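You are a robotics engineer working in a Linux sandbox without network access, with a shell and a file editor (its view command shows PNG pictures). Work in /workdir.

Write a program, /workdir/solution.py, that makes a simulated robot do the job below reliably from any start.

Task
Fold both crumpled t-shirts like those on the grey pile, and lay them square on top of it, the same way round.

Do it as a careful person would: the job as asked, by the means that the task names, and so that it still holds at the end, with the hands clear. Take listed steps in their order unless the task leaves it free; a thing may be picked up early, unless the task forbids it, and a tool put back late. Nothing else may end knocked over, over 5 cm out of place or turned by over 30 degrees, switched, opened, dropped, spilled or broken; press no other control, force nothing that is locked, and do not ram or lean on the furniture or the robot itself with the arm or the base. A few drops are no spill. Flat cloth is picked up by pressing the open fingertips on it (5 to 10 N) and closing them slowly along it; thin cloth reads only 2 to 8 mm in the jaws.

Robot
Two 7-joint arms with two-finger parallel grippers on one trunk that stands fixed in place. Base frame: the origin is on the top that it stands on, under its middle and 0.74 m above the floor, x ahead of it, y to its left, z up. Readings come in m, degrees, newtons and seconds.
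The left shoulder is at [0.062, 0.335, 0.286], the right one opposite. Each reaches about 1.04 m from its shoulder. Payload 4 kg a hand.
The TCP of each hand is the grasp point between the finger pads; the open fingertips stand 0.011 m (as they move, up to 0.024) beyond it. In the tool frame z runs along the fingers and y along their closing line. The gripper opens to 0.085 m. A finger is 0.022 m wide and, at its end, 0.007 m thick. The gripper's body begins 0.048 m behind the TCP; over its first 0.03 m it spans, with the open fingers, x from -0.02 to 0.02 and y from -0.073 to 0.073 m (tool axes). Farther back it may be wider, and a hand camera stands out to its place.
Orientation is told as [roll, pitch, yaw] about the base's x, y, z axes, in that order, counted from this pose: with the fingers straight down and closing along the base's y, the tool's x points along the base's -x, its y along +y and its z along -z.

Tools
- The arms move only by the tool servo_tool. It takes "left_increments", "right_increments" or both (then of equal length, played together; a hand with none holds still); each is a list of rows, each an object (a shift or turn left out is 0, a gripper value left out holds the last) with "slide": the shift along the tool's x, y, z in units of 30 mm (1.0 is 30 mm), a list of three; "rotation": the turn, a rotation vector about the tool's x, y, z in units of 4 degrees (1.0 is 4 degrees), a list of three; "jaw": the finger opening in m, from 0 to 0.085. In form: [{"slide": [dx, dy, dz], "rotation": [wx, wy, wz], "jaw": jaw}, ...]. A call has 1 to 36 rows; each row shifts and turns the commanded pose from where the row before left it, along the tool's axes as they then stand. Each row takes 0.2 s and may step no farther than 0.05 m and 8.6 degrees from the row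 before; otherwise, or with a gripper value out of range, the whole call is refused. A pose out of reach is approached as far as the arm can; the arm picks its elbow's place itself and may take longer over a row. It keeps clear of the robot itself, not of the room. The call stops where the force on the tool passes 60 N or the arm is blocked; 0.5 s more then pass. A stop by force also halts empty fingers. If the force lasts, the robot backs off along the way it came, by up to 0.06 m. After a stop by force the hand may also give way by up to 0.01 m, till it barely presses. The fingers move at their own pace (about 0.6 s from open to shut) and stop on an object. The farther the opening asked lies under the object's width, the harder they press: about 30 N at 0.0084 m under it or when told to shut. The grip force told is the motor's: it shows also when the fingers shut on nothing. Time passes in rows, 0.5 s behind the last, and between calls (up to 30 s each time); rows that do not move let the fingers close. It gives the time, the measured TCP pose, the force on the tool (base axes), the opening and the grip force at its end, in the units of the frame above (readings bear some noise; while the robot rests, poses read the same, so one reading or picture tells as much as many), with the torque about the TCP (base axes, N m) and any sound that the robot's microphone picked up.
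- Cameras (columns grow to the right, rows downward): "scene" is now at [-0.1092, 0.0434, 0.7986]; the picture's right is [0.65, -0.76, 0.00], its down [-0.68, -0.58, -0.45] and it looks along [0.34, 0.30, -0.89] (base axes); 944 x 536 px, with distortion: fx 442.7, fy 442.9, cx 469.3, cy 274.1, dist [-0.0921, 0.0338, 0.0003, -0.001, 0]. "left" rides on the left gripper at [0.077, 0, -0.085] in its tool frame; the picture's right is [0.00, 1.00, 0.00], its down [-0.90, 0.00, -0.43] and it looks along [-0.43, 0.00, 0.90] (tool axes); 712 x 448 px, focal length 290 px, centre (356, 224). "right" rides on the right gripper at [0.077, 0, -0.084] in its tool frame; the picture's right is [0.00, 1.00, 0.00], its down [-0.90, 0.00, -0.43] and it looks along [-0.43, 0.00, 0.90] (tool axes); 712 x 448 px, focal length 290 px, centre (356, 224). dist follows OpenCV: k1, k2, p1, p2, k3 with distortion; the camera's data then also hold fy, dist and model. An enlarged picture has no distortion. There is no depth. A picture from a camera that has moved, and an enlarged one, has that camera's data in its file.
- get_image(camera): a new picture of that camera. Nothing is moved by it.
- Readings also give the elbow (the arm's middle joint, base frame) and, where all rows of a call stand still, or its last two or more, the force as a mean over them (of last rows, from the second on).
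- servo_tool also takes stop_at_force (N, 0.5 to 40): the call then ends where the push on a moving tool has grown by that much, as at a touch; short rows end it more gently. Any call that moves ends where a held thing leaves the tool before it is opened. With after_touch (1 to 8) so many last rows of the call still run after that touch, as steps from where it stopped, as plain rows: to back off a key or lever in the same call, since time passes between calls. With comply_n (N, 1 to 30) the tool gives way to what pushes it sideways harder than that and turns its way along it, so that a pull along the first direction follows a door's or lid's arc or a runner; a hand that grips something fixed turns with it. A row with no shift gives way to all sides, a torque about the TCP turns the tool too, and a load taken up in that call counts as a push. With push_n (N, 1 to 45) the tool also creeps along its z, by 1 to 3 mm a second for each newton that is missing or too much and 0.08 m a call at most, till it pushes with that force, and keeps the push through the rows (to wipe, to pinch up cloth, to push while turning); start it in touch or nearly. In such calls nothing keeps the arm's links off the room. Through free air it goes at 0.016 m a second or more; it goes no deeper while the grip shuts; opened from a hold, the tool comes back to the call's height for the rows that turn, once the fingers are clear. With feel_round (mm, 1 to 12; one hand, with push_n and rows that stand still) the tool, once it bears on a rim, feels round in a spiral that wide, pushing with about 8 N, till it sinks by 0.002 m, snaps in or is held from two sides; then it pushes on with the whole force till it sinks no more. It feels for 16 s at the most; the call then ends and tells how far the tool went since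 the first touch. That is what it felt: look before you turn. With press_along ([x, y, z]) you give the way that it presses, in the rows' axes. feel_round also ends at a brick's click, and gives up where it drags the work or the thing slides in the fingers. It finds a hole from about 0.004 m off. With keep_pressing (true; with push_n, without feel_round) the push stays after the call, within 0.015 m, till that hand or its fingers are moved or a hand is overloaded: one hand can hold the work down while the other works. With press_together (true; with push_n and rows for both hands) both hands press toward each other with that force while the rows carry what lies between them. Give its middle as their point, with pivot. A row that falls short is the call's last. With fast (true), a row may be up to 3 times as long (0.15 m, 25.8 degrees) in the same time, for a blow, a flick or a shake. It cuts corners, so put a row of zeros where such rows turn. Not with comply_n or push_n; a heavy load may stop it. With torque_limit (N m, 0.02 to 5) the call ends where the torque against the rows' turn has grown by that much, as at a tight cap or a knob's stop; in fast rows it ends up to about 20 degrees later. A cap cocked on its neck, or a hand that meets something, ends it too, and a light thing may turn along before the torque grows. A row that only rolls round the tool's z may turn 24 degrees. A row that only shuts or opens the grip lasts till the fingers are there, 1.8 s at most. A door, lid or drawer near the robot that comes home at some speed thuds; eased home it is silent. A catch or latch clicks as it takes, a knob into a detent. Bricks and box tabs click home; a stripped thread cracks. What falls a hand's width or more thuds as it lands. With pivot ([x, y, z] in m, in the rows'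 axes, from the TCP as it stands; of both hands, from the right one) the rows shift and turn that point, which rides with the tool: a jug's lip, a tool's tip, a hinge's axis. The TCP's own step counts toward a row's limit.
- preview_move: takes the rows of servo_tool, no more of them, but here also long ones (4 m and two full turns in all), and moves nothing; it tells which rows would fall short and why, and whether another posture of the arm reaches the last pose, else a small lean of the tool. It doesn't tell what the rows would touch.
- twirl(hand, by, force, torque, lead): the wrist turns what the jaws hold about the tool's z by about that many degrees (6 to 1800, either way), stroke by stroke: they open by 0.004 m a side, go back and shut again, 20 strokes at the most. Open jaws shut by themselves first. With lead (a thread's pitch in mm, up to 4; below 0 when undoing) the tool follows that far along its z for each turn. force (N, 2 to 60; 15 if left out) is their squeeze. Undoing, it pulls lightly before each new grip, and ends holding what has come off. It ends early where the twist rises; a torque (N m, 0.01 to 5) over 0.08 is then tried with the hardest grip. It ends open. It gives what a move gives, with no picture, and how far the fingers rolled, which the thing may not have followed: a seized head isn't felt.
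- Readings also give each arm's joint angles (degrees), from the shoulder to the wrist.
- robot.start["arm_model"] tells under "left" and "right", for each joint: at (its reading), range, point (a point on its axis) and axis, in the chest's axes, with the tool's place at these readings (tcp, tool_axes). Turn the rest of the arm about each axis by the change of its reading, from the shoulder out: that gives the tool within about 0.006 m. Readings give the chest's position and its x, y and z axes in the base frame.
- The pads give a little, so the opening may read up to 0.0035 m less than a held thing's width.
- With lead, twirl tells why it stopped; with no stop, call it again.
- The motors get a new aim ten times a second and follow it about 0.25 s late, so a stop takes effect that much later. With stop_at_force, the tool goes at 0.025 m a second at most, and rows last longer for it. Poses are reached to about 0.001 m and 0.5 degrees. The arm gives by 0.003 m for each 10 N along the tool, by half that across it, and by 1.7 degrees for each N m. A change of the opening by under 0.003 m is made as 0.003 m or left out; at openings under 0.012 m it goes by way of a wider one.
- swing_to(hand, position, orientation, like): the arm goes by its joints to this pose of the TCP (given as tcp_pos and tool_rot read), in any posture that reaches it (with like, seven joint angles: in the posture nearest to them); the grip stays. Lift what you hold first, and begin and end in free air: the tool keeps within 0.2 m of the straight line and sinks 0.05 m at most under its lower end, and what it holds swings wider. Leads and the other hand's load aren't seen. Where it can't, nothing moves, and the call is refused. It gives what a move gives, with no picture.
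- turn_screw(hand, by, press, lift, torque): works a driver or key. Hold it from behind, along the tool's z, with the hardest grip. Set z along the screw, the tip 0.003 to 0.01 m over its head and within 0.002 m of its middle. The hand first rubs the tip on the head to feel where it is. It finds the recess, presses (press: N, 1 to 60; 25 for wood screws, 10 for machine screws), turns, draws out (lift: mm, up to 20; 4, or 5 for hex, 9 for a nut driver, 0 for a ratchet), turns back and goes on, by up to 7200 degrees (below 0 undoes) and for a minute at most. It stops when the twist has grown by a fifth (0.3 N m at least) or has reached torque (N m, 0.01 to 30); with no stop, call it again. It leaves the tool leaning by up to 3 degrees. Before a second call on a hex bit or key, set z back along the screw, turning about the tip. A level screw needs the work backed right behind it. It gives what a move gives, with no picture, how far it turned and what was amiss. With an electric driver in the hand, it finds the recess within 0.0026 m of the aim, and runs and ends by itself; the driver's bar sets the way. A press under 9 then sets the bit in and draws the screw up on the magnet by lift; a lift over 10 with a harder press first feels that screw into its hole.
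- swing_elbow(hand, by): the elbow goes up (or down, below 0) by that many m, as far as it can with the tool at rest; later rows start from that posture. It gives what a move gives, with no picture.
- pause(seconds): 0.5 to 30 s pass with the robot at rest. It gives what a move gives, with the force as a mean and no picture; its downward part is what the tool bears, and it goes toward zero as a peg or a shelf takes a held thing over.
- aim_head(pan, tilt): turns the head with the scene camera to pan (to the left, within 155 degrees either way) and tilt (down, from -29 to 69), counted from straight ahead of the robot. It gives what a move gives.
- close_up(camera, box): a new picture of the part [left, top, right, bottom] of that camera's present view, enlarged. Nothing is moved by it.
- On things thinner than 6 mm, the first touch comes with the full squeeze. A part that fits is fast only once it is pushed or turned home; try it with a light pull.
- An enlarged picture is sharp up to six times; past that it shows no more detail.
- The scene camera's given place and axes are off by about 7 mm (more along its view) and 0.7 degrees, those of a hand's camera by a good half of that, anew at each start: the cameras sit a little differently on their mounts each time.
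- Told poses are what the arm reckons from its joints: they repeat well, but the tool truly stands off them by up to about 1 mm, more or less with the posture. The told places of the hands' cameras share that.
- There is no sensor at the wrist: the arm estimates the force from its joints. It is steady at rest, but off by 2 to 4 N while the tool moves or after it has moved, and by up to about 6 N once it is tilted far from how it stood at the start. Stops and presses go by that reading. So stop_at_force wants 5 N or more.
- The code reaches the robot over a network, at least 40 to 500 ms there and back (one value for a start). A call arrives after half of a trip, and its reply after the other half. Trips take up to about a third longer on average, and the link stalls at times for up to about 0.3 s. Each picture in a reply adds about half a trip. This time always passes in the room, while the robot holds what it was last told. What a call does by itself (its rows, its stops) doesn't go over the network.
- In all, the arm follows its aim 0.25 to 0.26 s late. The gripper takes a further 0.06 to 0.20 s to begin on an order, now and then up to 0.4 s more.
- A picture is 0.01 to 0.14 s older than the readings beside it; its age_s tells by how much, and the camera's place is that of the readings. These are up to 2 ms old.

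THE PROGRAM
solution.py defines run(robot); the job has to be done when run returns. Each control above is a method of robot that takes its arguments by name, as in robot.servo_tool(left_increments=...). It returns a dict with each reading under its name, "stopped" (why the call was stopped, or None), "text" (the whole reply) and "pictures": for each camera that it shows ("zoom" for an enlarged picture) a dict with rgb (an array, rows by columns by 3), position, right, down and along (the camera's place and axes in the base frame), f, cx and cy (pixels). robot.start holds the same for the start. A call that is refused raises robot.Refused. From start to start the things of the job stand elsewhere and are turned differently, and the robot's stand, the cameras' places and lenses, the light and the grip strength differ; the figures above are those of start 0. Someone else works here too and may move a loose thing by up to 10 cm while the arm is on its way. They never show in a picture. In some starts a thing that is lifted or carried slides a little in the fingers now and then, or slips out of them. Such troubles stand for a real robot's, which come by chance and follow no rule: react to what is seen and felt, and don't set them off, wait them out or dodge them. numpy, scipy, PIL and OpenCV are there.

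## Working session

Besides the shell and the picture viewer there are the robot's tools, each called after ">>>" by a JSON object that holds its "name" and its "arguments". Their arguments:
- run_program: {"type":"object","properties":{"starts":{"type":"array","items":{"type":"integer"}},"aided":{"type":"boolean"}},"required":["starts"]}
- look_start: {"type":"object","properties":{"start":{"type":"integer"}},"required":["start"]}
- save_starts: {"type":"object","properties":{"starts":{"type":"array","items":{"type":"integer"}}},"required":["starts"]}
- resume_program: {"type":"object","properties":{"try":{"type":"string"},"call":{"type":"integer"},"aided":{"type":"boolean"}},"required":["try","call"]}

Start 0 reads:
clock: 0.0
left_tcp_pos: [0.4202, 0.4658, 0.3346]
left_tool_rot: [0.1, -0.1, 0.0]
left_contact_force: [0.0, 0.0, 0.0]
left_moment: [0.0, 0.0, 0.0]
left_width: 0.0852
left_grasp_force: 0.1
left_joint angles: [25.5, 14.4, 59.9, 91.4, -12.6, 81.4, -144.5]
left_elbow: [0.163, 0.29, 0.692]
right_tcp_pos: [0.4526, 0.0815, 0.3131]
right_tool_rot: [0.0, 0.0, 0.0]
right_contact_force: [0.0, 0.0, 0.0]
right_moment: [0.0, 0.0, 0.0]
right_width: 0.0852
right_grasp_force: 0.1
right_joint angles: [45.8, 37.2, -0.9, 52.5, 0.5, 90.3, 133.5]
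right_elbow: [0.241, -0.1509, 0.6211]
chest position: [-0.0, -0.0001, 0.2859]
chest axes: [[1.0, 0.0, 0.0], [0.0, 1.0, 0.0], [0.0, 0.0, 1.0]]
head pan, tilt: [40.6, 63.0]
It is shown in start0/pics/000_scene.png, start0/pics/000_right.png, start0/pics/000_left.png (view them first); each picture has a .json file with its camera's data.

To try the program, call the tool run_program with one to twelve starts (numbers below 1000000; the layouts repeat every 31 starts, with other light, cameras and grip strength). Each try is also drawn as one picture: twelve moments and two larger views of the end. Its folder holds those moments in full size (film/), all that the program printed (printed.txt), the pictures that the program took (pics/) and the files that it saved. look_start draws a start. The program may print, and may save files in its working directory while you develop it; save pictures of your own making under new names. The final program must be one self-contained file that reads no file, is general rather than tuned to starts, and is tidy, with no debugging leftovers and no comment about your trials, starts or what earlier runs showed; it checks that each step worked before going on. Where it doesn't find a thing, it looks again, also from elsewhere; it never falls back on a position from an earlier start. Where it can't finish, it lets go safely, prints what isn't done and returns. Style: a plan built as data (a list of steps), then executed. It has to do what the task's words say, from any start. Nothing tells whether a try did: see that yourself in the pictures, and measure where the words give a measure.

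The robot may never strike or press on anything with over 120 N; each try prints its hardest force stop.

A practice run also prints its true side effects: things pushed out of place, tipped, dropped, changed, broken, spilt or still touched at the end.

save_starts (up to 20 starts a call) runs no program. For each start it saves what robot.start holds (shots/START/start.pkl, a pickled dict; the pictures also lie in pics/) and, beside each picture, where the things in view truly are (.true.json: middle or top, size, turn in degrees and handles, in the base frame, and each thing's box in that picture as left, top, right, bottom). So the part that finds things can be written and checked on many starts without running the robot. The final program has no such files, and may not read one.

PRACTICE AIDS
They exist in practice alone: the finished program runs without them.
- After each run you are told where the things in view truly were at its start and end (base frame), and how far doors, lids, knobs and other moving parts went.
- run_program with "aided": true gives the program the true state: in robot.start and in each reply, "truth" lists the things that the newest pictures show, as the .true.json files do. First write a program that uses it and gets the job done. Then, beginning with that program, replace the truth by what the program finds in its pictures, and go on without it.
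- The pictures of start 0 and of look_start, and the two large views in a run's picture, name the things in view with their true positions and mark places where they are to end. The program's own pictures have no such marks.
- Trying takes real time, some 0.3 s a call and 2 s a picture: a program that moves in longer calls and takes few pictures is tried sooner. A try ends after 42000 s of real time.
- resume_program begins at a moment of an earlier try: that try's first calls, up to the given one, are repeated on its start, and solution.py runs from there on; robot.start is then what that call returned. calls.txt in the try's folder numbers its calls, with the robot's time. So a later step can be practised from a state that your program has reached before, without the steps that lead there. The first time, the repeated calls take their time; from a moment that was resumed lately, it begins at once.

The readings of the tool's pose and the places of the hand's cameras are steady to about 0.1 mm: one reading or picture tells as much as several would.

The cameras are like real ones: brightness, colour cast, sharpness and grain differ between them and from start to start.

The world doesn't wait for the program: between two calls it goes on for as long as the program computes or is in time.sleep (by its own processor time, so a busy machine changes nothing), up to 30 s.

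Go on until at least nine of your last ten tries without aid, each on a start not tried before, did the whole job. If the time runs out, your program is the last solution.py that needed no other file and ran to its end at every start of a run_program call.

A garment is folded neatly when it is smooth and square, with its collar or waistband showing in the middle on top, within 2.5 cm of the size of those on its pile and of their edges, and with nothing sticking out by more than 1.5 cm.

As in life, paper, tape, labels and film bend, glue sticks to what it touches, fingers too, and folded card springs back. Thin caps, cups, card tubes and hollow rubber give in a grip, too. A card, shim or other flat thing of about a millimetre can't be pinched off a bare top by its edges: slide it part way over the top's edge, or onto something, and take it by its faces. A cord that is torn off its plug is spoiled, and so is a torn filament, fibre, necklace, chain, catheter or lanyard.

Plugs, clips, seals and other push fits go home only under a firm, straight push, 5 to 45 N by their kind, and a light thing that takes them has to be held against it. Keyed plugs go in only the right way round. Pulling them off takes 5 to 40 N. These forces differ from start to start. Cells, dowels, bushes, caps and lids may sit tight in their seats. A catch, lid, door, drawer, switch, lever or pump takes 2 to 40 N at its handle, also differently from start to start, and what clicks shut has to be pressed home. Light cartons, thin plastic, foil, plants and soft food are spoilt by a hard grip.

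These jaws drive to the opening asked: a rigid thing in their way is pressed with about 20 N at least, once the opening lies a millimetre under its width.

```bash
cd /workdir; ls -laR . | head -50; cat start0/pics/*.json; nproc; free -g; python3 -V
```

```text
.:
total 16
drwxr-xr-x  4 agent agent 4096 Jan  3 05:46 .
drwxr-xr-x 22 root  root  4096 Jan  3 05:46 ..
drwxr-xr-x  2 agent agent 4096 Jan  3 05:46 pics
drwxr-xr-x  3 agent agent 4096 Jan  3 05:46 start0

./pics:
total 8
drwxr-xr-x 2 agent agent 4096 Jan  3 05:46 .
drwxr-xr-x 4 agent agent 4096 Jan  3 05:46 ..

./start0:
total 12
drwxr-xr-x 3 agent agent 4096 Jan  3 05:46 .
drwxr-xr-x 4 agent agent 4096 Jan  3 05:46 ..
drwxr-xr-x 2 agent agent 4096 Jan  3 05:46 pics

./start0/pics:
total 1408
drwxr-xr-x 2 agent agent   4096 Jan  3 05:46 .
drwxr-xr-x 3 agent agent   4096 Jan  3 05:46 ..
-rw-r--r-- 1 agent agent    193 Jan  1  1970 000_left.json
-rw-r--r-- 1 agent agent 316280 Jan  1  1970 000_left.png
-rw-r--r-- 1 agent agent    194 Jan  1  1970 000_right.json
-rw-r--r-- 1 agent agent 454358 Jan  1  1970 000_right.png
-rw-r--r-- 1 agent agent    276 Jan  1  1970 000_scene.json
-rw-r--r-- 1 agent agent 646445 Jan  1  1970 000_scene.png
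{"position": [0.3428, 0.4654, 0.4196], "right": [-0.0011, 1.0, 0.0019], "down": [0.9019, 0.0002, 0.432], "along": [0.432, 0.0022, -0.9019], "f": 290.2, "cx": 356.0, "cy": 224.0, "age_s": 0.102}{"position": [0.3757, 0.0798, 0.3974], "right": [-0.0013, 1.0, 0.0012], "down": [0.9019, 0.0007, 0.4319], "along": [0.4319, 0.0016, -0.9019], "f": 290.2, "cx": 356.0, "cy": 224.0, "age_s": 0.12}{"position": [-0.1092, 0.0434, 0.7986], "right": [0.6503, -0.7597, 0.0], "down": [-0.677, -0.5795, -0.4538], "along": [0.3447, 0.2951, -0.8911], "f": 442.7, "cx": 469.3, "cy": 274.1, "fy": 442.9, "dist": [-0.0921, 0.0338, 0.0003, -0.001, 0], "model": "radial", "age_s": 0.124}2
               total        used        free      shared  buff/cache   available
Mem:               3           0           3           0           0           3
Swap:              0           0           0
Python 3.13.15
```

View /workdir/start0/pics/000_scene.png

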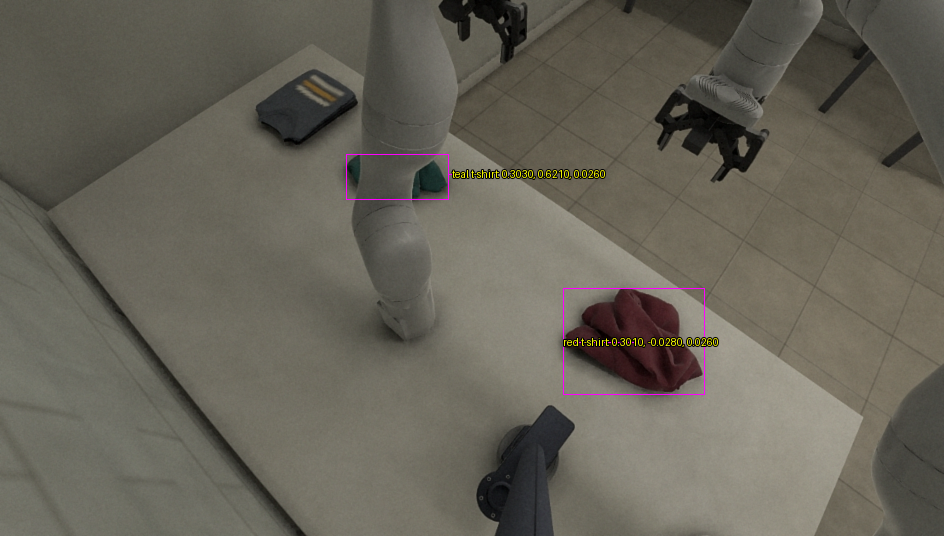

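View /workdir/start0/pics/000_right.png

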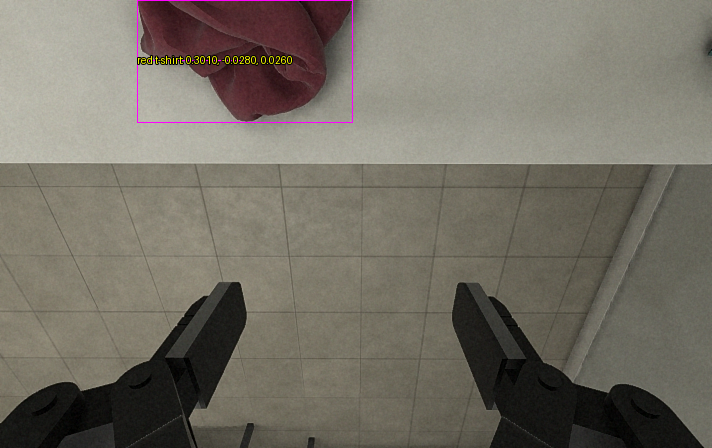

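View /workdir/start0/pics/000_left.png

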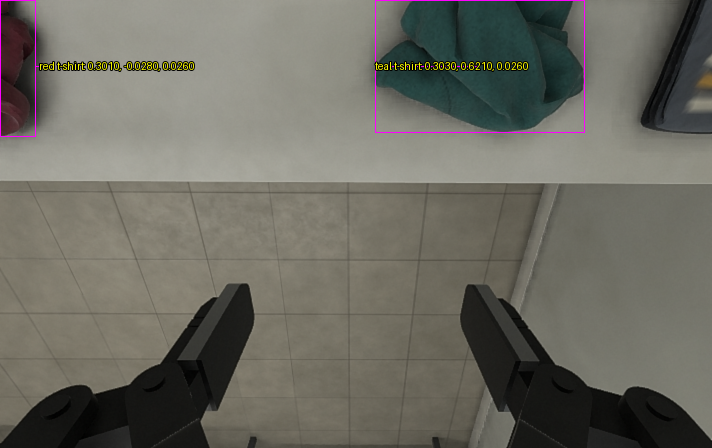

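>>> {"name": "save_starts", "arguments": {"starts": [0,1,2,3,4,5,6,7,8,9,10,11,12,13,14,15,16,17,18,19]}}

```text
shots/0: start.pkl, pics/000_scene.true.json, pics/000_right.true.json, pics/000_left.true.json
shots/1: start.pkl, pics/000_scene.true.json, pics/000_right.true.json, pics/000_left.true.json
shots/2: start.pkl, pics/000_scene.true.json, pics/000_right.true.json, pics/000_left.true.json
shots/3: start.pkl, pics/000_scene.true.json, pics/000_right.true.json, pics/000_left.true.json
shots/4: start.pkl, pics/000_scene.true.json, pics/000_right.true.json, pics/000_left.true.json
shots/5: start.pkl, pics/000_scene.true.json, pics/000_right.true.json, pics/000_left.true.json
shots/6: start.pkl, pics/000_scene.true.json, pics/000_right.true.json, pics/000_left.true.json
shots/7: start.pkl, pics/000_scene.true.json, pics/000_right.true.json, pics/000_left.true.json
shots/8: start.pkl, pics/000_scene.true.json, pics/000_right.true.json, pics/000_left.true.json
shots/9: start.pkl, pics/000_scene.true.json, pics/000_right.true.json, pics/000_left.true.json
shots/10: start.pkl, pics/000_scene.true.json, pics/000_right.true.json, pics/000_left.true.json
shots/11: start.pkl, pics/000_scene.true.json, pics/000_right.true.json, pics/000_left.true.json
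shots/12: start.pkl, pics/000_scene.true.json, pics/000_right.true.json, pics/000_left.true.json
shots/13: start.pkl, pics/000_scene.true.json, pics/000_right.true.json, pics/000_left.true.json
shots/14: start.pkl, pics/000_scene.true.json, pics/000_right.true.json, pics/000_left.true.json
shots/15: start.pkl, pics/000_scene.true.json, pics/000_right.true.json, pics/000_left.true.json
shots/16: start.pkl, pics/000_scene.true.json, pics/000_right.true.json, pics/000_left.true.json
shots/17: start.pkl, pics/000_scene.true.json, pics/000_right.true.json, pics/000_left.true.json
shots/18: start.pkl, pics/000_scene.true.json, pics/000_right.true.json, pics/000_left.true.json
shots/19: start.pkl, pics/000_scene.true.json, pics/000_right.true.json, pics/000_left.true.json
```

>>> {"name": "look_start", "arguments": {"start": 1}}

```text
clock: 0.0
left_tcp_pos: [0.4496, 0.0979, 0.3017]
left_tool_rot: [0.1, 0.1, 0.0]
left_contact_force: [0.0, 0.0, 0.0]
left_moment: [0.0, 0.0, 0.0]
left_width: 0.0851
left_grasp_force: 0.0
left_joint angles: [9.9, 23.6, -31.5, 81.3, 12.3, 78.6, 138.2]
left_elbow: [0.224, 0.3081, 0.6731]
right_tcp_pos: [0.4479, -0.3087, 0.2669]
right_tool_rot: [0.0, -0.1, -0.1]
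right_contact_force: [0.0, 0.0, 0.0]
right_moment: [0.0, 0.0, 0.0]
right_width: 0.0851
right_grasp_force: 0.1
right_joint angles: [-47.5, 41.2, -88.8, 97.2, 41.5, 83.7, 133.5]
right_elbow: [0.235, -0.539, 0.6069]
chest position: [0.0001, -0.0001, 0.2858]
chest axes: [[1.0, -0.0002, 0.0], [0.0002, 1.0, 0.0], [0.0, 0.0, 1.0]]
head pan, tilt: [-5.2, 65.5]
pictures: runs/002_start1/pics/000_scene.png, runs/002_start1/pics/000_right.png, runs/002_start1/pics/000_left.png
```

```bash
cd /workdir; cat shots/0/pics/000_scene.true.json; echo; cat shots/1/pics/000_scene.true.json; echo; python3 -c "
import pickle
s=pickle.load(open('shots/0/start.pkl','rb'))
for k,v in s.items():
    if k!='pictures': print(k,':',v)
for k,v in s['pictures'].items():
    print(k,{a:(b if a!='rgb' else b.shape) for a,b in v.items()})
"; pip list 2>/dev/null; which gcc g++ cc clang
```

```text
{"time_s": 0.0, "things": [{"name": "red t-shirt", "centre": [0.301, -0.028, 0.026], "corners": [[0.205, 0.067, 0.008], [0.263, -0.136, 0.008], [0.411, -0.068, 0.005], [0.367, 0.048, 0.031]], "top_z": 0.073, "own_corners": [[0.284, -0.02, 0.001], [0.316, -0.079, 0.001], [0.336, -0.116, 0.005], [0.238, 0.049, 0.001]], "lies_open": 0.24, "neck": [0.297, -0.143, 0.001], "box": [563, 288, 704, 394]}, {"name": "teal t-shirt", "centre": [0.303, 0.621, 0.026], "corners": [[0.208, 0.587, 0.031], [0.338, 0.49, 0.008], [0.39, 0.695, 0.008], [0.227, 0.71, 0.005]], "top_z": 0.073, "own_corners": [[0.314, 0.605, 0.001], [0.316, 0.672, 0.001], [0.317, 0.715, 0.005], [0.319, 0.523, 0.001]], "lies_open": 0.24, "neck": [0.364, 0.718, 0.001], "box": [346, 154, 448, 199]}]}
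{"time_s": 0.0, "things": [{"name": "red t-shirt", "centre": [0.108, -0.145, 0.026], "corners": [[-0.006, -0.158, 0.008], [0.12, -0.262, 0.005], [0.205, -0.172, 0.031], [0.152, -0.018, 0.008]], "top_z": 0.073, "own_corners": [[0.107, -0.126, 0.001], [0.068, -0.181, 0.001], [0.043, -0.215, 0.005], [0.149, -0.055, 0.001]], "lies_open": 0.24, "neck": [0.003, -0.191, 0.001], "box": [464, 281, 576, 381]}, {"name": "teal t-shirt", "centre": [0.5, 0.221, 0.026], "corners": [[0.452, 0.327, 0.005], [0.4, 0.215, 0.031], [0.498, 0.086, 0.008], [0.604, 0.268, 0.008]], "top_z": 0.073, "own_corners": [[0.507, 0.203, 0.001], [0.527, 0.267, 0.001], [0.539, 0.307, 0.005], [0.489, 0.122, 0.001]], "lies_open": 0.24, "neck": [0.585, 0.298, 0.001], "box": [315, 159, 412, 229]}]}
stopped : None
text : clock: 0.0
left_tcp_pos: [0.4202, 0.4658, 0.3346]
left_tool_rot: [0.1, -0.1, 0.0]
left_contact_force: [0.0, 0.0, 0.0]
left_moment: [0.0, 0.0, 0.0]
left_width: 0.0852
left_grasp_force: 0.1
left_joint angles: [25.5, 14.4, 59.9, 91.4, -12.6, 81.4, -144.5]
left_elbow: [0.163, 0.29, 0.692]
right_tcp_pos: [0.4526, 0.0815, 0.3131]
right_tool_rot: [0.0, 0.0, 0.0]
right_contact_force: [0.0, 0.0, 0.0]
right_moment: [0.0, 0.0, 0.0]
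right_width: 0.0852
right_grasp_force: 0.1
right_joint angles: [45.8, 37.2, -0.9, 52.5, 0.5, 90.3, 133.5]
right_elbow: [0.241, -0.1509, 0.6211]
chest position: [-0.0, -0.0001, 0.2859]
chest axes: [[1.0, 0.0, 0.0], [0.0, 1.0, 0.0], [0.0, 0.0, 1.0]]
head pan, tilt: [40.6, 63.0]
clock : 0.0
left_tcp_pos : [0.4202, 0.4658, 0.3346]
left_tool_rot : [0.1, -0.1, 0.0]
left_contact_force : [0.0, 0.0, 0.0]
left_moment : [0.0, 0.0, 0.0]
left_width : 0.0852
left_grasp_force : 0.1
left_joint angles : [25.5, 14.4, 59.9, 91.4, -12.6, 81.4, -144.5]
left_elbow : [0.163, 0.29, 0.692]
right_tcp_pos : [0.4526, 0.0815, 0.3131]
right_tool_rot : [0.0, 0.0, 0.0]
right_contact_force : [0.0, 0.0, 0.0]
right_moment : [0.0, 0.0, 0.0]
right_width : 0.0852
right_grasp_force : 0.1
right_joint angles : [45.8, 37.2, -0.9, 52.5, 0.5, 90.3, 133.5]
right_elbow : [0.241, -0.1509, 0.6211]
chest position : [-0.0, -0.0001, 0.2859]
chest axes : [[1.0, 0.0, 0.0], [0.0, 1.0, 0.0], [0.0, 0.0, 1.0]]
head pan, tilt : [40.6, 63.0]
arm_model : {'left': {'at': [25.49, 14.42, 59.92, 91.35, -12.57, 81.44, -144.49], 'range': [[-175.0, 175.0], [-126.0, 126.0], [-175.0, 175.0], [2.0, 145.0], [-175.0, 175.0], [-117.0, 117.0], [-175.0, 175.0]], 'point': [[0.06, 0.33, -0.1283], [0.0623, 0.3349, 0.0], [0.1123, 0.3181, 0.2038], [0.1631, 0.2903, 0.4062], [0.3343, 0.4049, 0.374], [0.4197, 0.4656, 0.3584], [0.42, 0.4656, 0.1909]], 'axis': [[0.0, 0.0, -1.0], [0.4304, 0.9027, 0.0], [0.2247, -0.1072, 0.9685], [-0.5408, 0.8131, 0.2154], [0.8051, 0.5745, -0.1477], [-0.5809, 0.814, 0.0002], [0.0009, 0.0009, -1.0]], 'slides': [False, False, False, False, False, False, False], 'tcp': [0.4201, 0.4658, 0.0489], 'tool_axes': [[-1.0, 0.0, -0.0009], [0.0, 1.0, 0.0009], [0.0009, 0.0009, -1.0]]}, 'right': {'at': [45.84, 37.2, -0.87, 52.51, 0.53, 90.26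, 133.49], 'range': [[-175.0, 175.0], [-126.0, 126.0], [-175.0, 175.0], [2.0, 145.0], [-175.0, 175.0], [-117.0, 117.0], [-175.0, 175.0]], 'point': [[0.06, -0.33, -0.1283], [0.0639, -0.3337, 0.0], [0.157, -0.2469, 0.1676], [0.241, -0.1513, 0.3352], [0.3798, 0.0043, 0.3364], [0.4526, 0.0813, 0.3369], [0.4525, 0.0815, 0.1694]], 'axis': [[0.0, 0.0, 1.0], [-0.7174, 0.6967, 0.0], [-0.4212, -0.4337, -0.7965], [-0.7257, 0.688, 0.0092], [-0.688, -0.7257, -0.0051], [-0.7257, 0.688, -0.0001], [-0.0004, -0.0003, 1.0]], 'slides': [False, False, False, False, False, False, False], 'tcp': [0.4526, 0.0815, 0.0274], 'tool_axes': [[-1.0, -0.0003, -0.0004], [-0.0003, 1.0, 0.0003], [0.0004, 0.0003, -1.0]]}}
scene {'position': array([-0.1092,  0.0434,  0.7986]), 'right': array([ 0.6503, -0.7597,  0.    ]), 'down': array([-0.677 , -0.5795, -0.4538]), 'along': array([ 0.3447,  0.2951, -0.8911]), 'f': 442.7, 'cx': 469.3, 'cy': 274.1, 'fy': 442.9, 'dist': array([-0.0921,  0.0338,  0.0003, -0.001 ,  0.    ]), 'model': 'radial', 'age_s': 0.124, 'rgb': (536, 944, 3)}
right {'position': array([0.3757, 0.0798, 0.3974]), 'right': array([-0.0013,  1.    ,  0.0012]), 'down': array([9.019e-01, 7.000e-04, 4.319e-01]), 'along': array([ 0.4319,  0.0016, -0.9019]), 'f': 290.2, 'cx': 356.0, 'cy': 224.0, 'age_s': 0.12, 'rgb': (448, 712, 3)}
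left {'position': array([0.3428, 0.4654, 0.4196]), 'right': array([-0.0011,  1.    ,  0.0019]), 'down': array([9.019e-01, 2.000e-04, 4.320e-01]), 'along': array([ 0.432 ,  0.0022, -0.9019]), 'f': 290.2, 'cx': 356.0, 'cy': 224.0, 'age_s': 0.102, 'rgb': (448, 712, 3)}which: no gcc in (/usr/local/sbin:/usr/local/bin:/usr/sbin:/usr/bin:/sbin:/bin)
which: no g++ in (/usr/local/sbin:/usr/local/bin:/usr/sbin:/usr/bin:/sbin:/bin)
which: no cc in (/usr/local/sbin:/usr/local/bin:/usr/sbin:/usr/bin:/sbin:/bin)
which: no clang in (/usr/local/sbin:/usr/local/bin:/usr/sbin:/usr/bin:/sbin:/bin)
```

>>> {"name": "save_starts", "arguments": {"starts": [20,21,22,23,24,25,26,27,28,29,30]}}

```text
shots/20: start.pkl, pics/000_scene.true.json, pics/000_right.true.json, pics/000_left.true.json
shots/21: start.pkl, pics/000_scene.true.json, pics/000_right.true.json, pics/000_left.true.json
shots/22: start.pkl, pics/000_scene.true.json, pics/000_right.true.json, pics/000_left.true.json
shots/23: start.pkl, pics/000_scene.true.json, pics/000_right.true.json, pics/000_left.true.json
shots/24: start.pkl, pics/000_scene.true.json, pics/000_right.true.json, pics/000_left.true.json
shots/25: start.pkl, pics/000_scene.true.json, pics/000_right.true.json, pics/000_left.true.json
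shots/26: start.pkl, pics/000_scene.true.json, pics/000_right.true.json, pics/000_left.true.json
shots/27: start.pkl, pics/000_scene.true.json, pics/000_right.true.json, pics/000_left.true.json
shots/28: start.pkl, pics/000_scene.true.json, pics/000_right.true.json, pics/000_left.true.json
shots/29: start.pkl, pics/000_scene.true.json, pics/000_right.true.json, pics/000_left.true.json
shots/30: start.pkl, pics/000_scene.true.json, pics/000_right.true.json, pics/000_left.true.json
```

View /workdir/runs/002_start1/pics/000_scene.png

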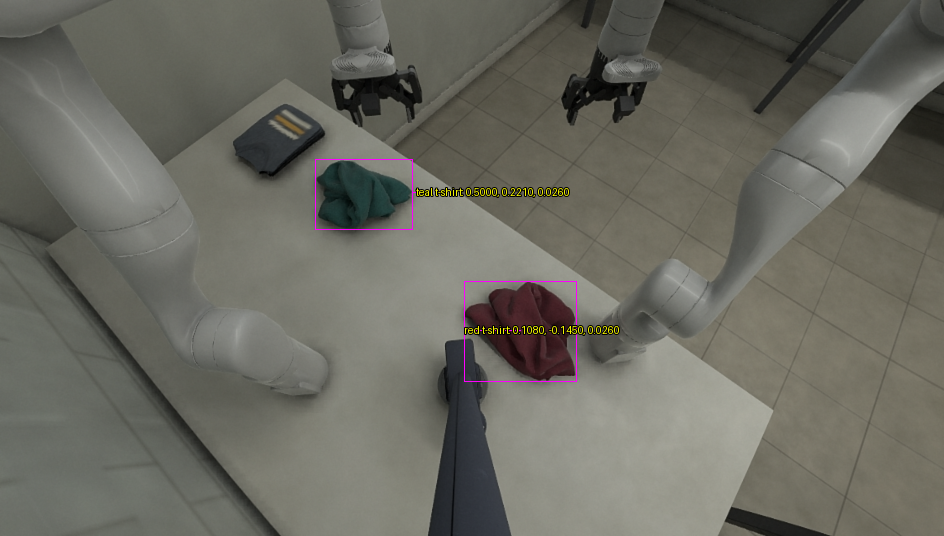

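```bash
cd /workdir; mkdir -p dev; cat > dev/sheet.py <<'E'
import pickle,json,numpy as np,cv2
ims=[]
for i in range(31):
    s=pickle.load(open(f'shots/{i}/start.pkl','rb'))
    t=json.load(open(f'shots/{i}/pics/000_scene.true.json'))
    print(i,s['head pan, tilt'],s['left_tcp_pos'],s['right_tcp_pos'],[(x['name'],x['centre'],x['lies_open'],x['top_z']) for x in t['things']], s['pictures']['scene']['position'],s['pictures']['scene']['f'])
    im=cv2.resize(s['pictures']['scene']['rgb'][...,::-1],(472,268),interpolation=cv2.INTER_AREA)
    cv2.putText(im,str(i),(5,25),0,0.9,(0,255,255),2)
    ims.append(im)
ims.append(ims[0]*0)
for k in range(2):
    cv2.imwrite(f'dev/sheet{k}.png',np.vstack([np.hstack(ims[k*16+r*4:k*16+r*4+4]) for r in range(4)]))
E
python3 dev/sheet.py; python3 -c "
import sys,pkgutil
print([m.name for m in pkgutil.iter_modules() if 'site-packages' in str(m.module_finder)])
import cv2,scipy,numpy;print(cv2.__version__,scipy.__version__,numpy.__version__)"
```

```text
0 [40.6, 63.0] [0.4202, 0.4658, 0.3346] [0.4526, 0.0815, 0.3131] [('red t-shirt', [0.301, -0.028, 0.026], 0.24, 0.073), ('teal t-shirt', [0.303, 0.621, 0.026], 0.24, 0.073)] [-0.1092  0.0434  0.7986] 442.7
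1 [-5.2, 65.5] [0.4496, 0.0979, 0.3017] [0.4479, -0.3087, 0.2669] [('red t-shirt', [0.108, -0.145, 0.026], 0.24, 0.073), ('teal t-shirt', [0.5, 0.221, 0.026], 0.24, 0.073)] [-0.0969 -0.0058  0.7958] 373.0
2 [-21.2, 55.3] [0.4556, -0.0626, 0.365] [0.4226, -0.4642, 0.3386] [('red t-shirt', [0.297, -0.478, 0.026], 0.24, 0.073), ('teal t-shirt', [0.326, 0.177, 0.026], 0.24, 0.073)] [-0.0887 -0.0276  0.8084] 380.4
3 [12.9, 57.9] [0.4369, 0.4493, 0.3285] [0.3749, 0.0319, 0.3076] [('red t-shirt', [0.263, 0.067, 0.026], 0.24, 0.073), ('teal t-shirt', [0.72, 0.417, 0.026], 0.24, 0.073)] [-0.0885  0.0164  0.8049] 385.7
4 [31.1, 60.8] [0.4516, 0.3859, 0.3082] [0.376, 0.0135, 0.275] [('red t-shirt', [0.24, 0.069, 0.026], 0.24, 0.073), ('teal t-shirt', [0.697, 0.493, 0.026], 0.24, 0.073)] [-0.1003  0.0359  0.8013] 400.1
5 [31.2, 55.2] [0.4669, 0.59, 0.2827] [0.3765, -0.0016, 0.2642] [('red t-shirt', [0.274, 0.08, 0.026], 0.24, 0.073), ('teal t-shirt', [0.699, 0.429, 0.026], 0.24, 0.073)] [-0.0944  0.0397  0.8085] 441.6
['OpenGL', 'PIL', 'absl', 'etils', 'fsspec', 'glfw', 'importlib_resources', 'mujoco', 'numpy', 'scipy', 'typing_extensions', 'zipp']
4.12.0 1.16.1 2.3.5Traceback (most recent call last):
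  File "/workdir/dev/sheet.py", line 6, in <module>
    print(i,s['head pan, tilt'],s['left_tcp_pos'],s['right_tcp_pos'],[(x['name'],x['centre'],x['lies_open'],x['top_z']) for x in t['things']], s['pictures']['scene']['position'],s['pictures']['scene']['f'])
                                                                                             ~^^^^^^^^^^^^^
KeyError: 'lies_open'
```

View /workdir/dev/sheet0.png

```text
The path /workdir/dev/sheet0.png does not exist. Please provide a valid path.
```

View /workdir/dev/sheet1.png

```text
The path /workdir/dev/sheet1.png does not exist. Please provide a valid path.
```

```bash
cd /workdir; sed -i "s/x\['lies_open'\],x\['top_z'\]/x.get('lies_open'),x.get('top_z')/; s/x\['centre'\]/x.get('centre')/" dev/sheet.py; python3 dev/sheet.py; cat shots/6/pics/000_scene.true.json
```

```text
0 [40.6, 63.0] [0.4202, 0.4658, 0.3346] [0.4526, 0.0815, 0.3131] [('red t-shirt', [0.301, -0.028, 0.026], 0.24, 0.073), ('teal t-shirt', [0.303, 0.621, 0.026], 0.24, 0.073)] [-0.1092  0.0434  0.7986] 442.7
1 [-5.2, 65.5] [0.4496, 0.0979, 0.3017] [0.4479, -0.3087, 0.2669] [('red t-shirt', [0.108, -0.145, 0.026], 0.24, 0.073), ('teal t-shirt', [0.5, 0.221, 0.026], 0.24, 0.073)] [-0.0969 -0.0058  0.7958] 373.0
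2 [-21.2, 55.3] [0.4556, -0.0626, 0.365] [0.4226, -0.4642, 0.3386] [('red t-shirt', [0.297, -0.478, 0.026], 0.24, 0.073), ('teal t-shirt', [0.326, 0.177, 0.026], 0.24, 0.073)] [-0.0887 -0.0276  0.8084] 380.4
3 [12.9, 57.9] [0.4369, 0.4493, 0.3285] [0.3749, 0.0319, 0.3076] [('red t-shirt', [0.263, 0.067, 0.026], 0.24, 0.073), ('teal t-shirt', [0.72, 0.417, 0.026], 0.24, 0.073)] [-0.0885  0.0164  0.8049] 385.7
4 [31.1, 60.8] [0.4516, 0.3859, 0.3082] [0.376, 0.0135, 0.275] [('red t-shirt', [0.24, 0.069, 0.026], 0.24, 0.073), ('teal t-shirt', [0.697, 0.493, 0.026], 0.24, 0.073)] [-0.1003  0.0359  0.8013] 400.1
5 [31.2, 55.2] [0.4669, 0.59, 0.2827] [0.3765, -0.0016, 0.2642] [('red t-shirt', [0.274, 0.08, 0.026], 0.24, 0.073), ('teal t-shirt', [0.699, 0.429, 0.026], 0.24, 0.073)] [-0.0944  0.0397  0.8085] 441.6
6 [38.5, 66.9] [0.4765, 0.5824, 0.2718] [0.376, 0.0034, 0.2892] [('red t-shirt', [0.176, -0.066, 0.026], 0.24, 0.073), ('teal t-shirt', [0.208, 0.45, 0.026], 0.24, 0.073), ('folded grey t-shirt', [0.179, 0.775, 0.031], None, None), ('folded grey t-shirt', [0.179, 0.783, 0.01], None, None)] [-0.1119  0.0383  0.7943] 449.2
7 [34.4, 68.1] [0.3588, 0.4696, 0.3474] [0.3763, 0.0096, 0.2553] [('red t-shirt', [0.172, -0.002, 0.026], 0.24, 0.073), ('teal t-shirt', [0.091, 0.634, 0.026], 0.24, 0.073)] [-0.1108  0.0337  0.793 ] 372.7
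8 [22.5, 61.3] [0.3388, 0.5274, 0.3602] [0.4517, 0.0877, 0.3151] [('red t-shirt', [0.304, -0.029, 0.026], 0.24, 0.073), ('teal t-shirt', [0.316, 0.561, 0.026], 0.23, 0.073)] [-0.0963  0.0264  0.8006] 455.2
9 [13.7, 59.3] [0.3927, 0.2407, 0.3477] [0.4436, -0.1199, 0.3122] [('red t-shirt', [0.235, -0.049, 0.026], 0.24, 0.073), ('teal t-shirt', [0.604, 0.386, 0.026], 0.24, 0.073)] [-0.0905  0.017   0.8031] 371.4
10 [20.6, 65.8] [0.4301, 0.5141, 0.3543] [0.3718, 0.0576, 0.3144] [('red t-shirt', [0.206, -0.048, 0.026], 0.24, 0.073), ('teal t-shirt', [0.241, 0.508, 0.026], 0.24, 0.073)] [-0.1009  0.0222  0.7955] 449.9
11 [-0.4, 59.6] [0.4661, 0.5397, 0.2567] [0.376, -0.0175, 0.3506] [('red t-shirt', [0.286, -0.028, 0.026], 0.24, 0.073), ('teal t-shirt', [0.744, 0.447, 0.026], 0.24, 0.073)] [-8.870e-02 -4.000e-04  8.028e-01] 430.6
12 [37.3, 65.4] [0.469, 0.4652, 0.2584] [0.3726, -0.0487, 0.315] [('red t-shirt', [0.224, -0.011, 0.026], 0.24, 0.073), ('teal t-shirt', [0.615, 0.413, 0.026], 0.24, 0.073)] [-0.1094  0.0386  0.7959] 355.7
13 [32.5, 68.8] [0.3922, 0.5808, 0.3652] [0.3759, 0.0123, 0.3487] [('red t-shirt', [0.258, -0.068, 0.026], 0.24, 0.073), ('teal t-shirt', [0.182, 0.589, 0.026], 0.24, 0.073)] [-0.1104  0.0316  0.7923] 394.3
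14 [44.4, 59.9] [0.4481, 0.6046, 0.3083] [0.3754, 0.0299, 0.266] [('red t-shirt', [0.295, 0.1, 0.026], 0.24, 0.073), ('teal t-shirt', [0.378, 0.695, 0.026], 0.24, 0.073)] [-0.1095  0.0495  0.8023] 484.4
15 [42.7, 59.2] [0.4857, 0.5042, 0.2815] [0.3753, 0.0091, 0.3231] [('red t-shirt', [0.271, -0.025, 0.026], 0.24, 0.073), ('teal t-shirt', [0.308, 0.587, 0.026], 0.24, 0.073)] [-0.1073  0.0486  0.8032] 443.5
16 [14.7, 58.4] [0.4198, 0.4662, 0.301] [0.3757, -0.0157, 0.344] [('red t-shirt', [0.245, 0.043, 0.026], 0.24, 0.073), ('teal t-shirt', [0.768, 0.434, 0.026], 0.24, 0.073)] [-0.0896  0.0185  0.8043] 412.0
17 [2.4, 62.9] [0.4563, 0.057, 0.3651] [0.3621, -0.2843, 0.3294] [('red t-shirt', [0.289, -0.335, 0.026], 0.24, 0.073), ('teal t-shirt', [0.368, 0.257, 0.026], 0.24, 0.073)] [-0.0931  0.0027  0.7987] 405.5
18 [-46.2, 58.0] [0.4594, -0.0214, 0.3649] [0.4119, -0.4725, 0.2705] [('red t-shirt', [0.31, -0.684, 0.026], 0.24, 0.073), ('teal t-shirt', [0.338, -0.014, 0.026], 0.24, 0.073)] [-0.1094 -0.0529  0.8048] 397.7
19 [1.9, 61.5] [0.5065, 0.1966, 0.2613] [0.434, -0.1519, 0.3163] [('red t-shirt', [0.249, -0.259, 0.026], 0.24, 0.073), ('teal t-shirt', [0.406, 0.416, 0.026], 0.24, 0.073)] [-0.0912  0.0023  0.8004] 425.3
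20 [19.9, 54.9] [0.4332, 0.153, 0.3267] [0.4812, -0.2523, 0.3119] [('red t-shirt', [0.31, -0.254, 0.026], 0.24, 0.073), ('teal t-shirt', [0.371, 0.377, 0.026], 0.24, 0.073)] [-0.0877  0.0262  0.8089] 420.1
21 [5.1, 68.8] [0.4574, 0.0459, 0.3653] [0.471, -0.2713, 0.3073] [('red t-shirt', [0.239, -0.262, 0.026], 0.24, 0.073), ('teal t-shirt', [0.332, 0.307, 0.026], 0.24, 0.073)] [-0.1014  0.0052  0.7924] 487.7
22 [35.4, 65.9] [0.439, 0.4749, 0.2929] [0.3733, 0.0489, 0.3545] [('red t-shirt', [0.185, -0.066, 0.026], 0.24, 0.073), ('teal t-shirt', [0.251, 0.553, 0.026], 0.24, 0.073)] [-0.1087  0.0365  0.7954] 403.2
23 [1.9, 61.2] [0.4346, 0.1504, 0.3487] [0.5024, -0.2079, 0.2633] [('red t-shirt', [0.291, -0.217, 0.026], 0.24, 0.073), ('teal t-shirt', [0.348, 0.378, 0.026], 0.24, 0.073)] [-0.0909  0.0023  0.8008] 485.1
24 [3.1, 61.9] [0.4522, 0.0819, 0.3043] [0.3665, -0.2779, 0.3611] [('red t-shirt', [0.31, -0.334, 0.026], 0.24, 0.073), ('teal t-shirt', [0.343, 0.3, 0.026], 0.24, 0.073)] [-0.0918  0.0036  0.8   ] 418.3
25 [-0.8, 68.5] [0.5414, 0.0556, 0.2994] [0.3704, -0.2726, 0.3441] [('red t-shirt', [0.316, -0.276, 0.026], 0.24, 0.073), ('teal t-shirt', [0.35, 0.356, 0.026], 0.24, 0.073)] [-0.1007 -0.0009  0.7926] 428.6
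26 [18.2, 60.7] [0.4583, 0.4305, 0.337] [0.5353, -0.0916, 0.2848] [('red t-shirt', [0.172, -0.012, 0.026], 0.24, 0.073), ('teal t-shirt', [0.638, 0.375, 0.026], 0.24, 0.073)] [-0.0936  0.0218  0.8014] 369.7
27 [-33.6, 64.6] [0.4575, -0.0474, 0.3647] [0.3917, -0.5201, 0.344] [('red t-shirt', [0.296, -0.739, 0.026], 0.24, 0.073), ('teal t-shirt', [0.348, -0.12, 0.026], 0.24, 0.073), ('folded grey t-shirt', [0.329, 0.175, 0.031], None, None), ('folded grey t-shirt', [0.33, 0.184, 0.01], None, None)] [-0.1061 -0.0358  0.7968] 473.6
28 [-43.6, 61.9] [0.5407, -0.0565, 0.2901] [0.4285, -0.6185, 0.3296] [('red t-shirt', [0.274, -0.689, 0.026], 0.24, 0.073), ('teal t-shirt', [0.356, -0.112, 0.026], 0.24, 0.073), ('folded grey t-shirt', [0.329, 0.175, 0.031], None, None), ('folded grey t-shirt', [0.33, 0.183, 0.01], None, None)] [-0.1106 -0.0471  0.8   ] 417.1
29 [-6.7, 64.8] [0.4143, 0.2, 0.2666] [0.436, -0.1467, 0.2926] [('red t-shirt', [0.098, -0.134, 0.026], 0.24, 0.073), ('teal t-shirt', [0.59, 0.272, 0.026], 0.23, 0.073)] [-0.0961 -0.0075  0.7966] 350.6
30 [-34.8, 62.6] [0.4592, -0.0212, 0.365] [0.426, -0.6065, 0.272] [('red t-shirt', [0.216, -0.677, 0.026], 0.24, 0.073), ('teal t-shirt', [0.285, -0.056, 0.026], 0.24, 0.073)] [-0.1047 -0.0385  0.7992] 482.6
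{"time_s": 0.0, "things": [{"name": "red t-shirt", "centre": [0.176, -0.066, 0.026], "corners": [[0.055, -0.005, 0.008], [0.172, -0.181, 0.008], [0.293, -0.071, 0.005], [0.215, 0.026, 0.031]], "top_z": 0.073, "own_corners": [[0.157, -0.065, 0.001], [0.205, -0.111, 0.001], [0.236, -0.14, 0.005], [0.092, -0.013, 0.001]], "lies_open": 0.24, "neck": [0.207, -0.177, 0.001], "box": [556, 302, 694, 408]}, {"name": "teal t-shirt", "centre": [0.208, 0.45, 0.026], "corners": [[0.111, 0.425, 0.031], [0.232, 0.317, 0.008], [0.301, 0.517, 0.008], [0.14, 0.545, 0.005]], "top_z": 0.073, "own_corners": [[0.218, 0.434, 0.001], [0.226, 0.5, 0.001], [0.23, 0.542, 0.005], [0.216, 0.351, 0.001]], "lies_open": 0.24, "neck": [0.277, 0.542, 0.001], "box": [378, 143, 468, 237]}, {"name": "folded grey t-shirt", "centre": [0.179, 0.775, 0.031], "size": [0.189, 0.229, 0.021], "yaw": 91.0, "tilt": 0, "foot_top_z": [0.021, 0.042], "box": [237, 78, 336, 170]}, {"name": "folded grey t-shirt", "centre": [0.179, 0.783, 0.01], "size": [0.189, 0.229, 0.021], "yaw": 89.0, "tilt": 0, "foot_top_z": [-0.002, 0.022], "box": [246, 126, 335, 173]}]}
```

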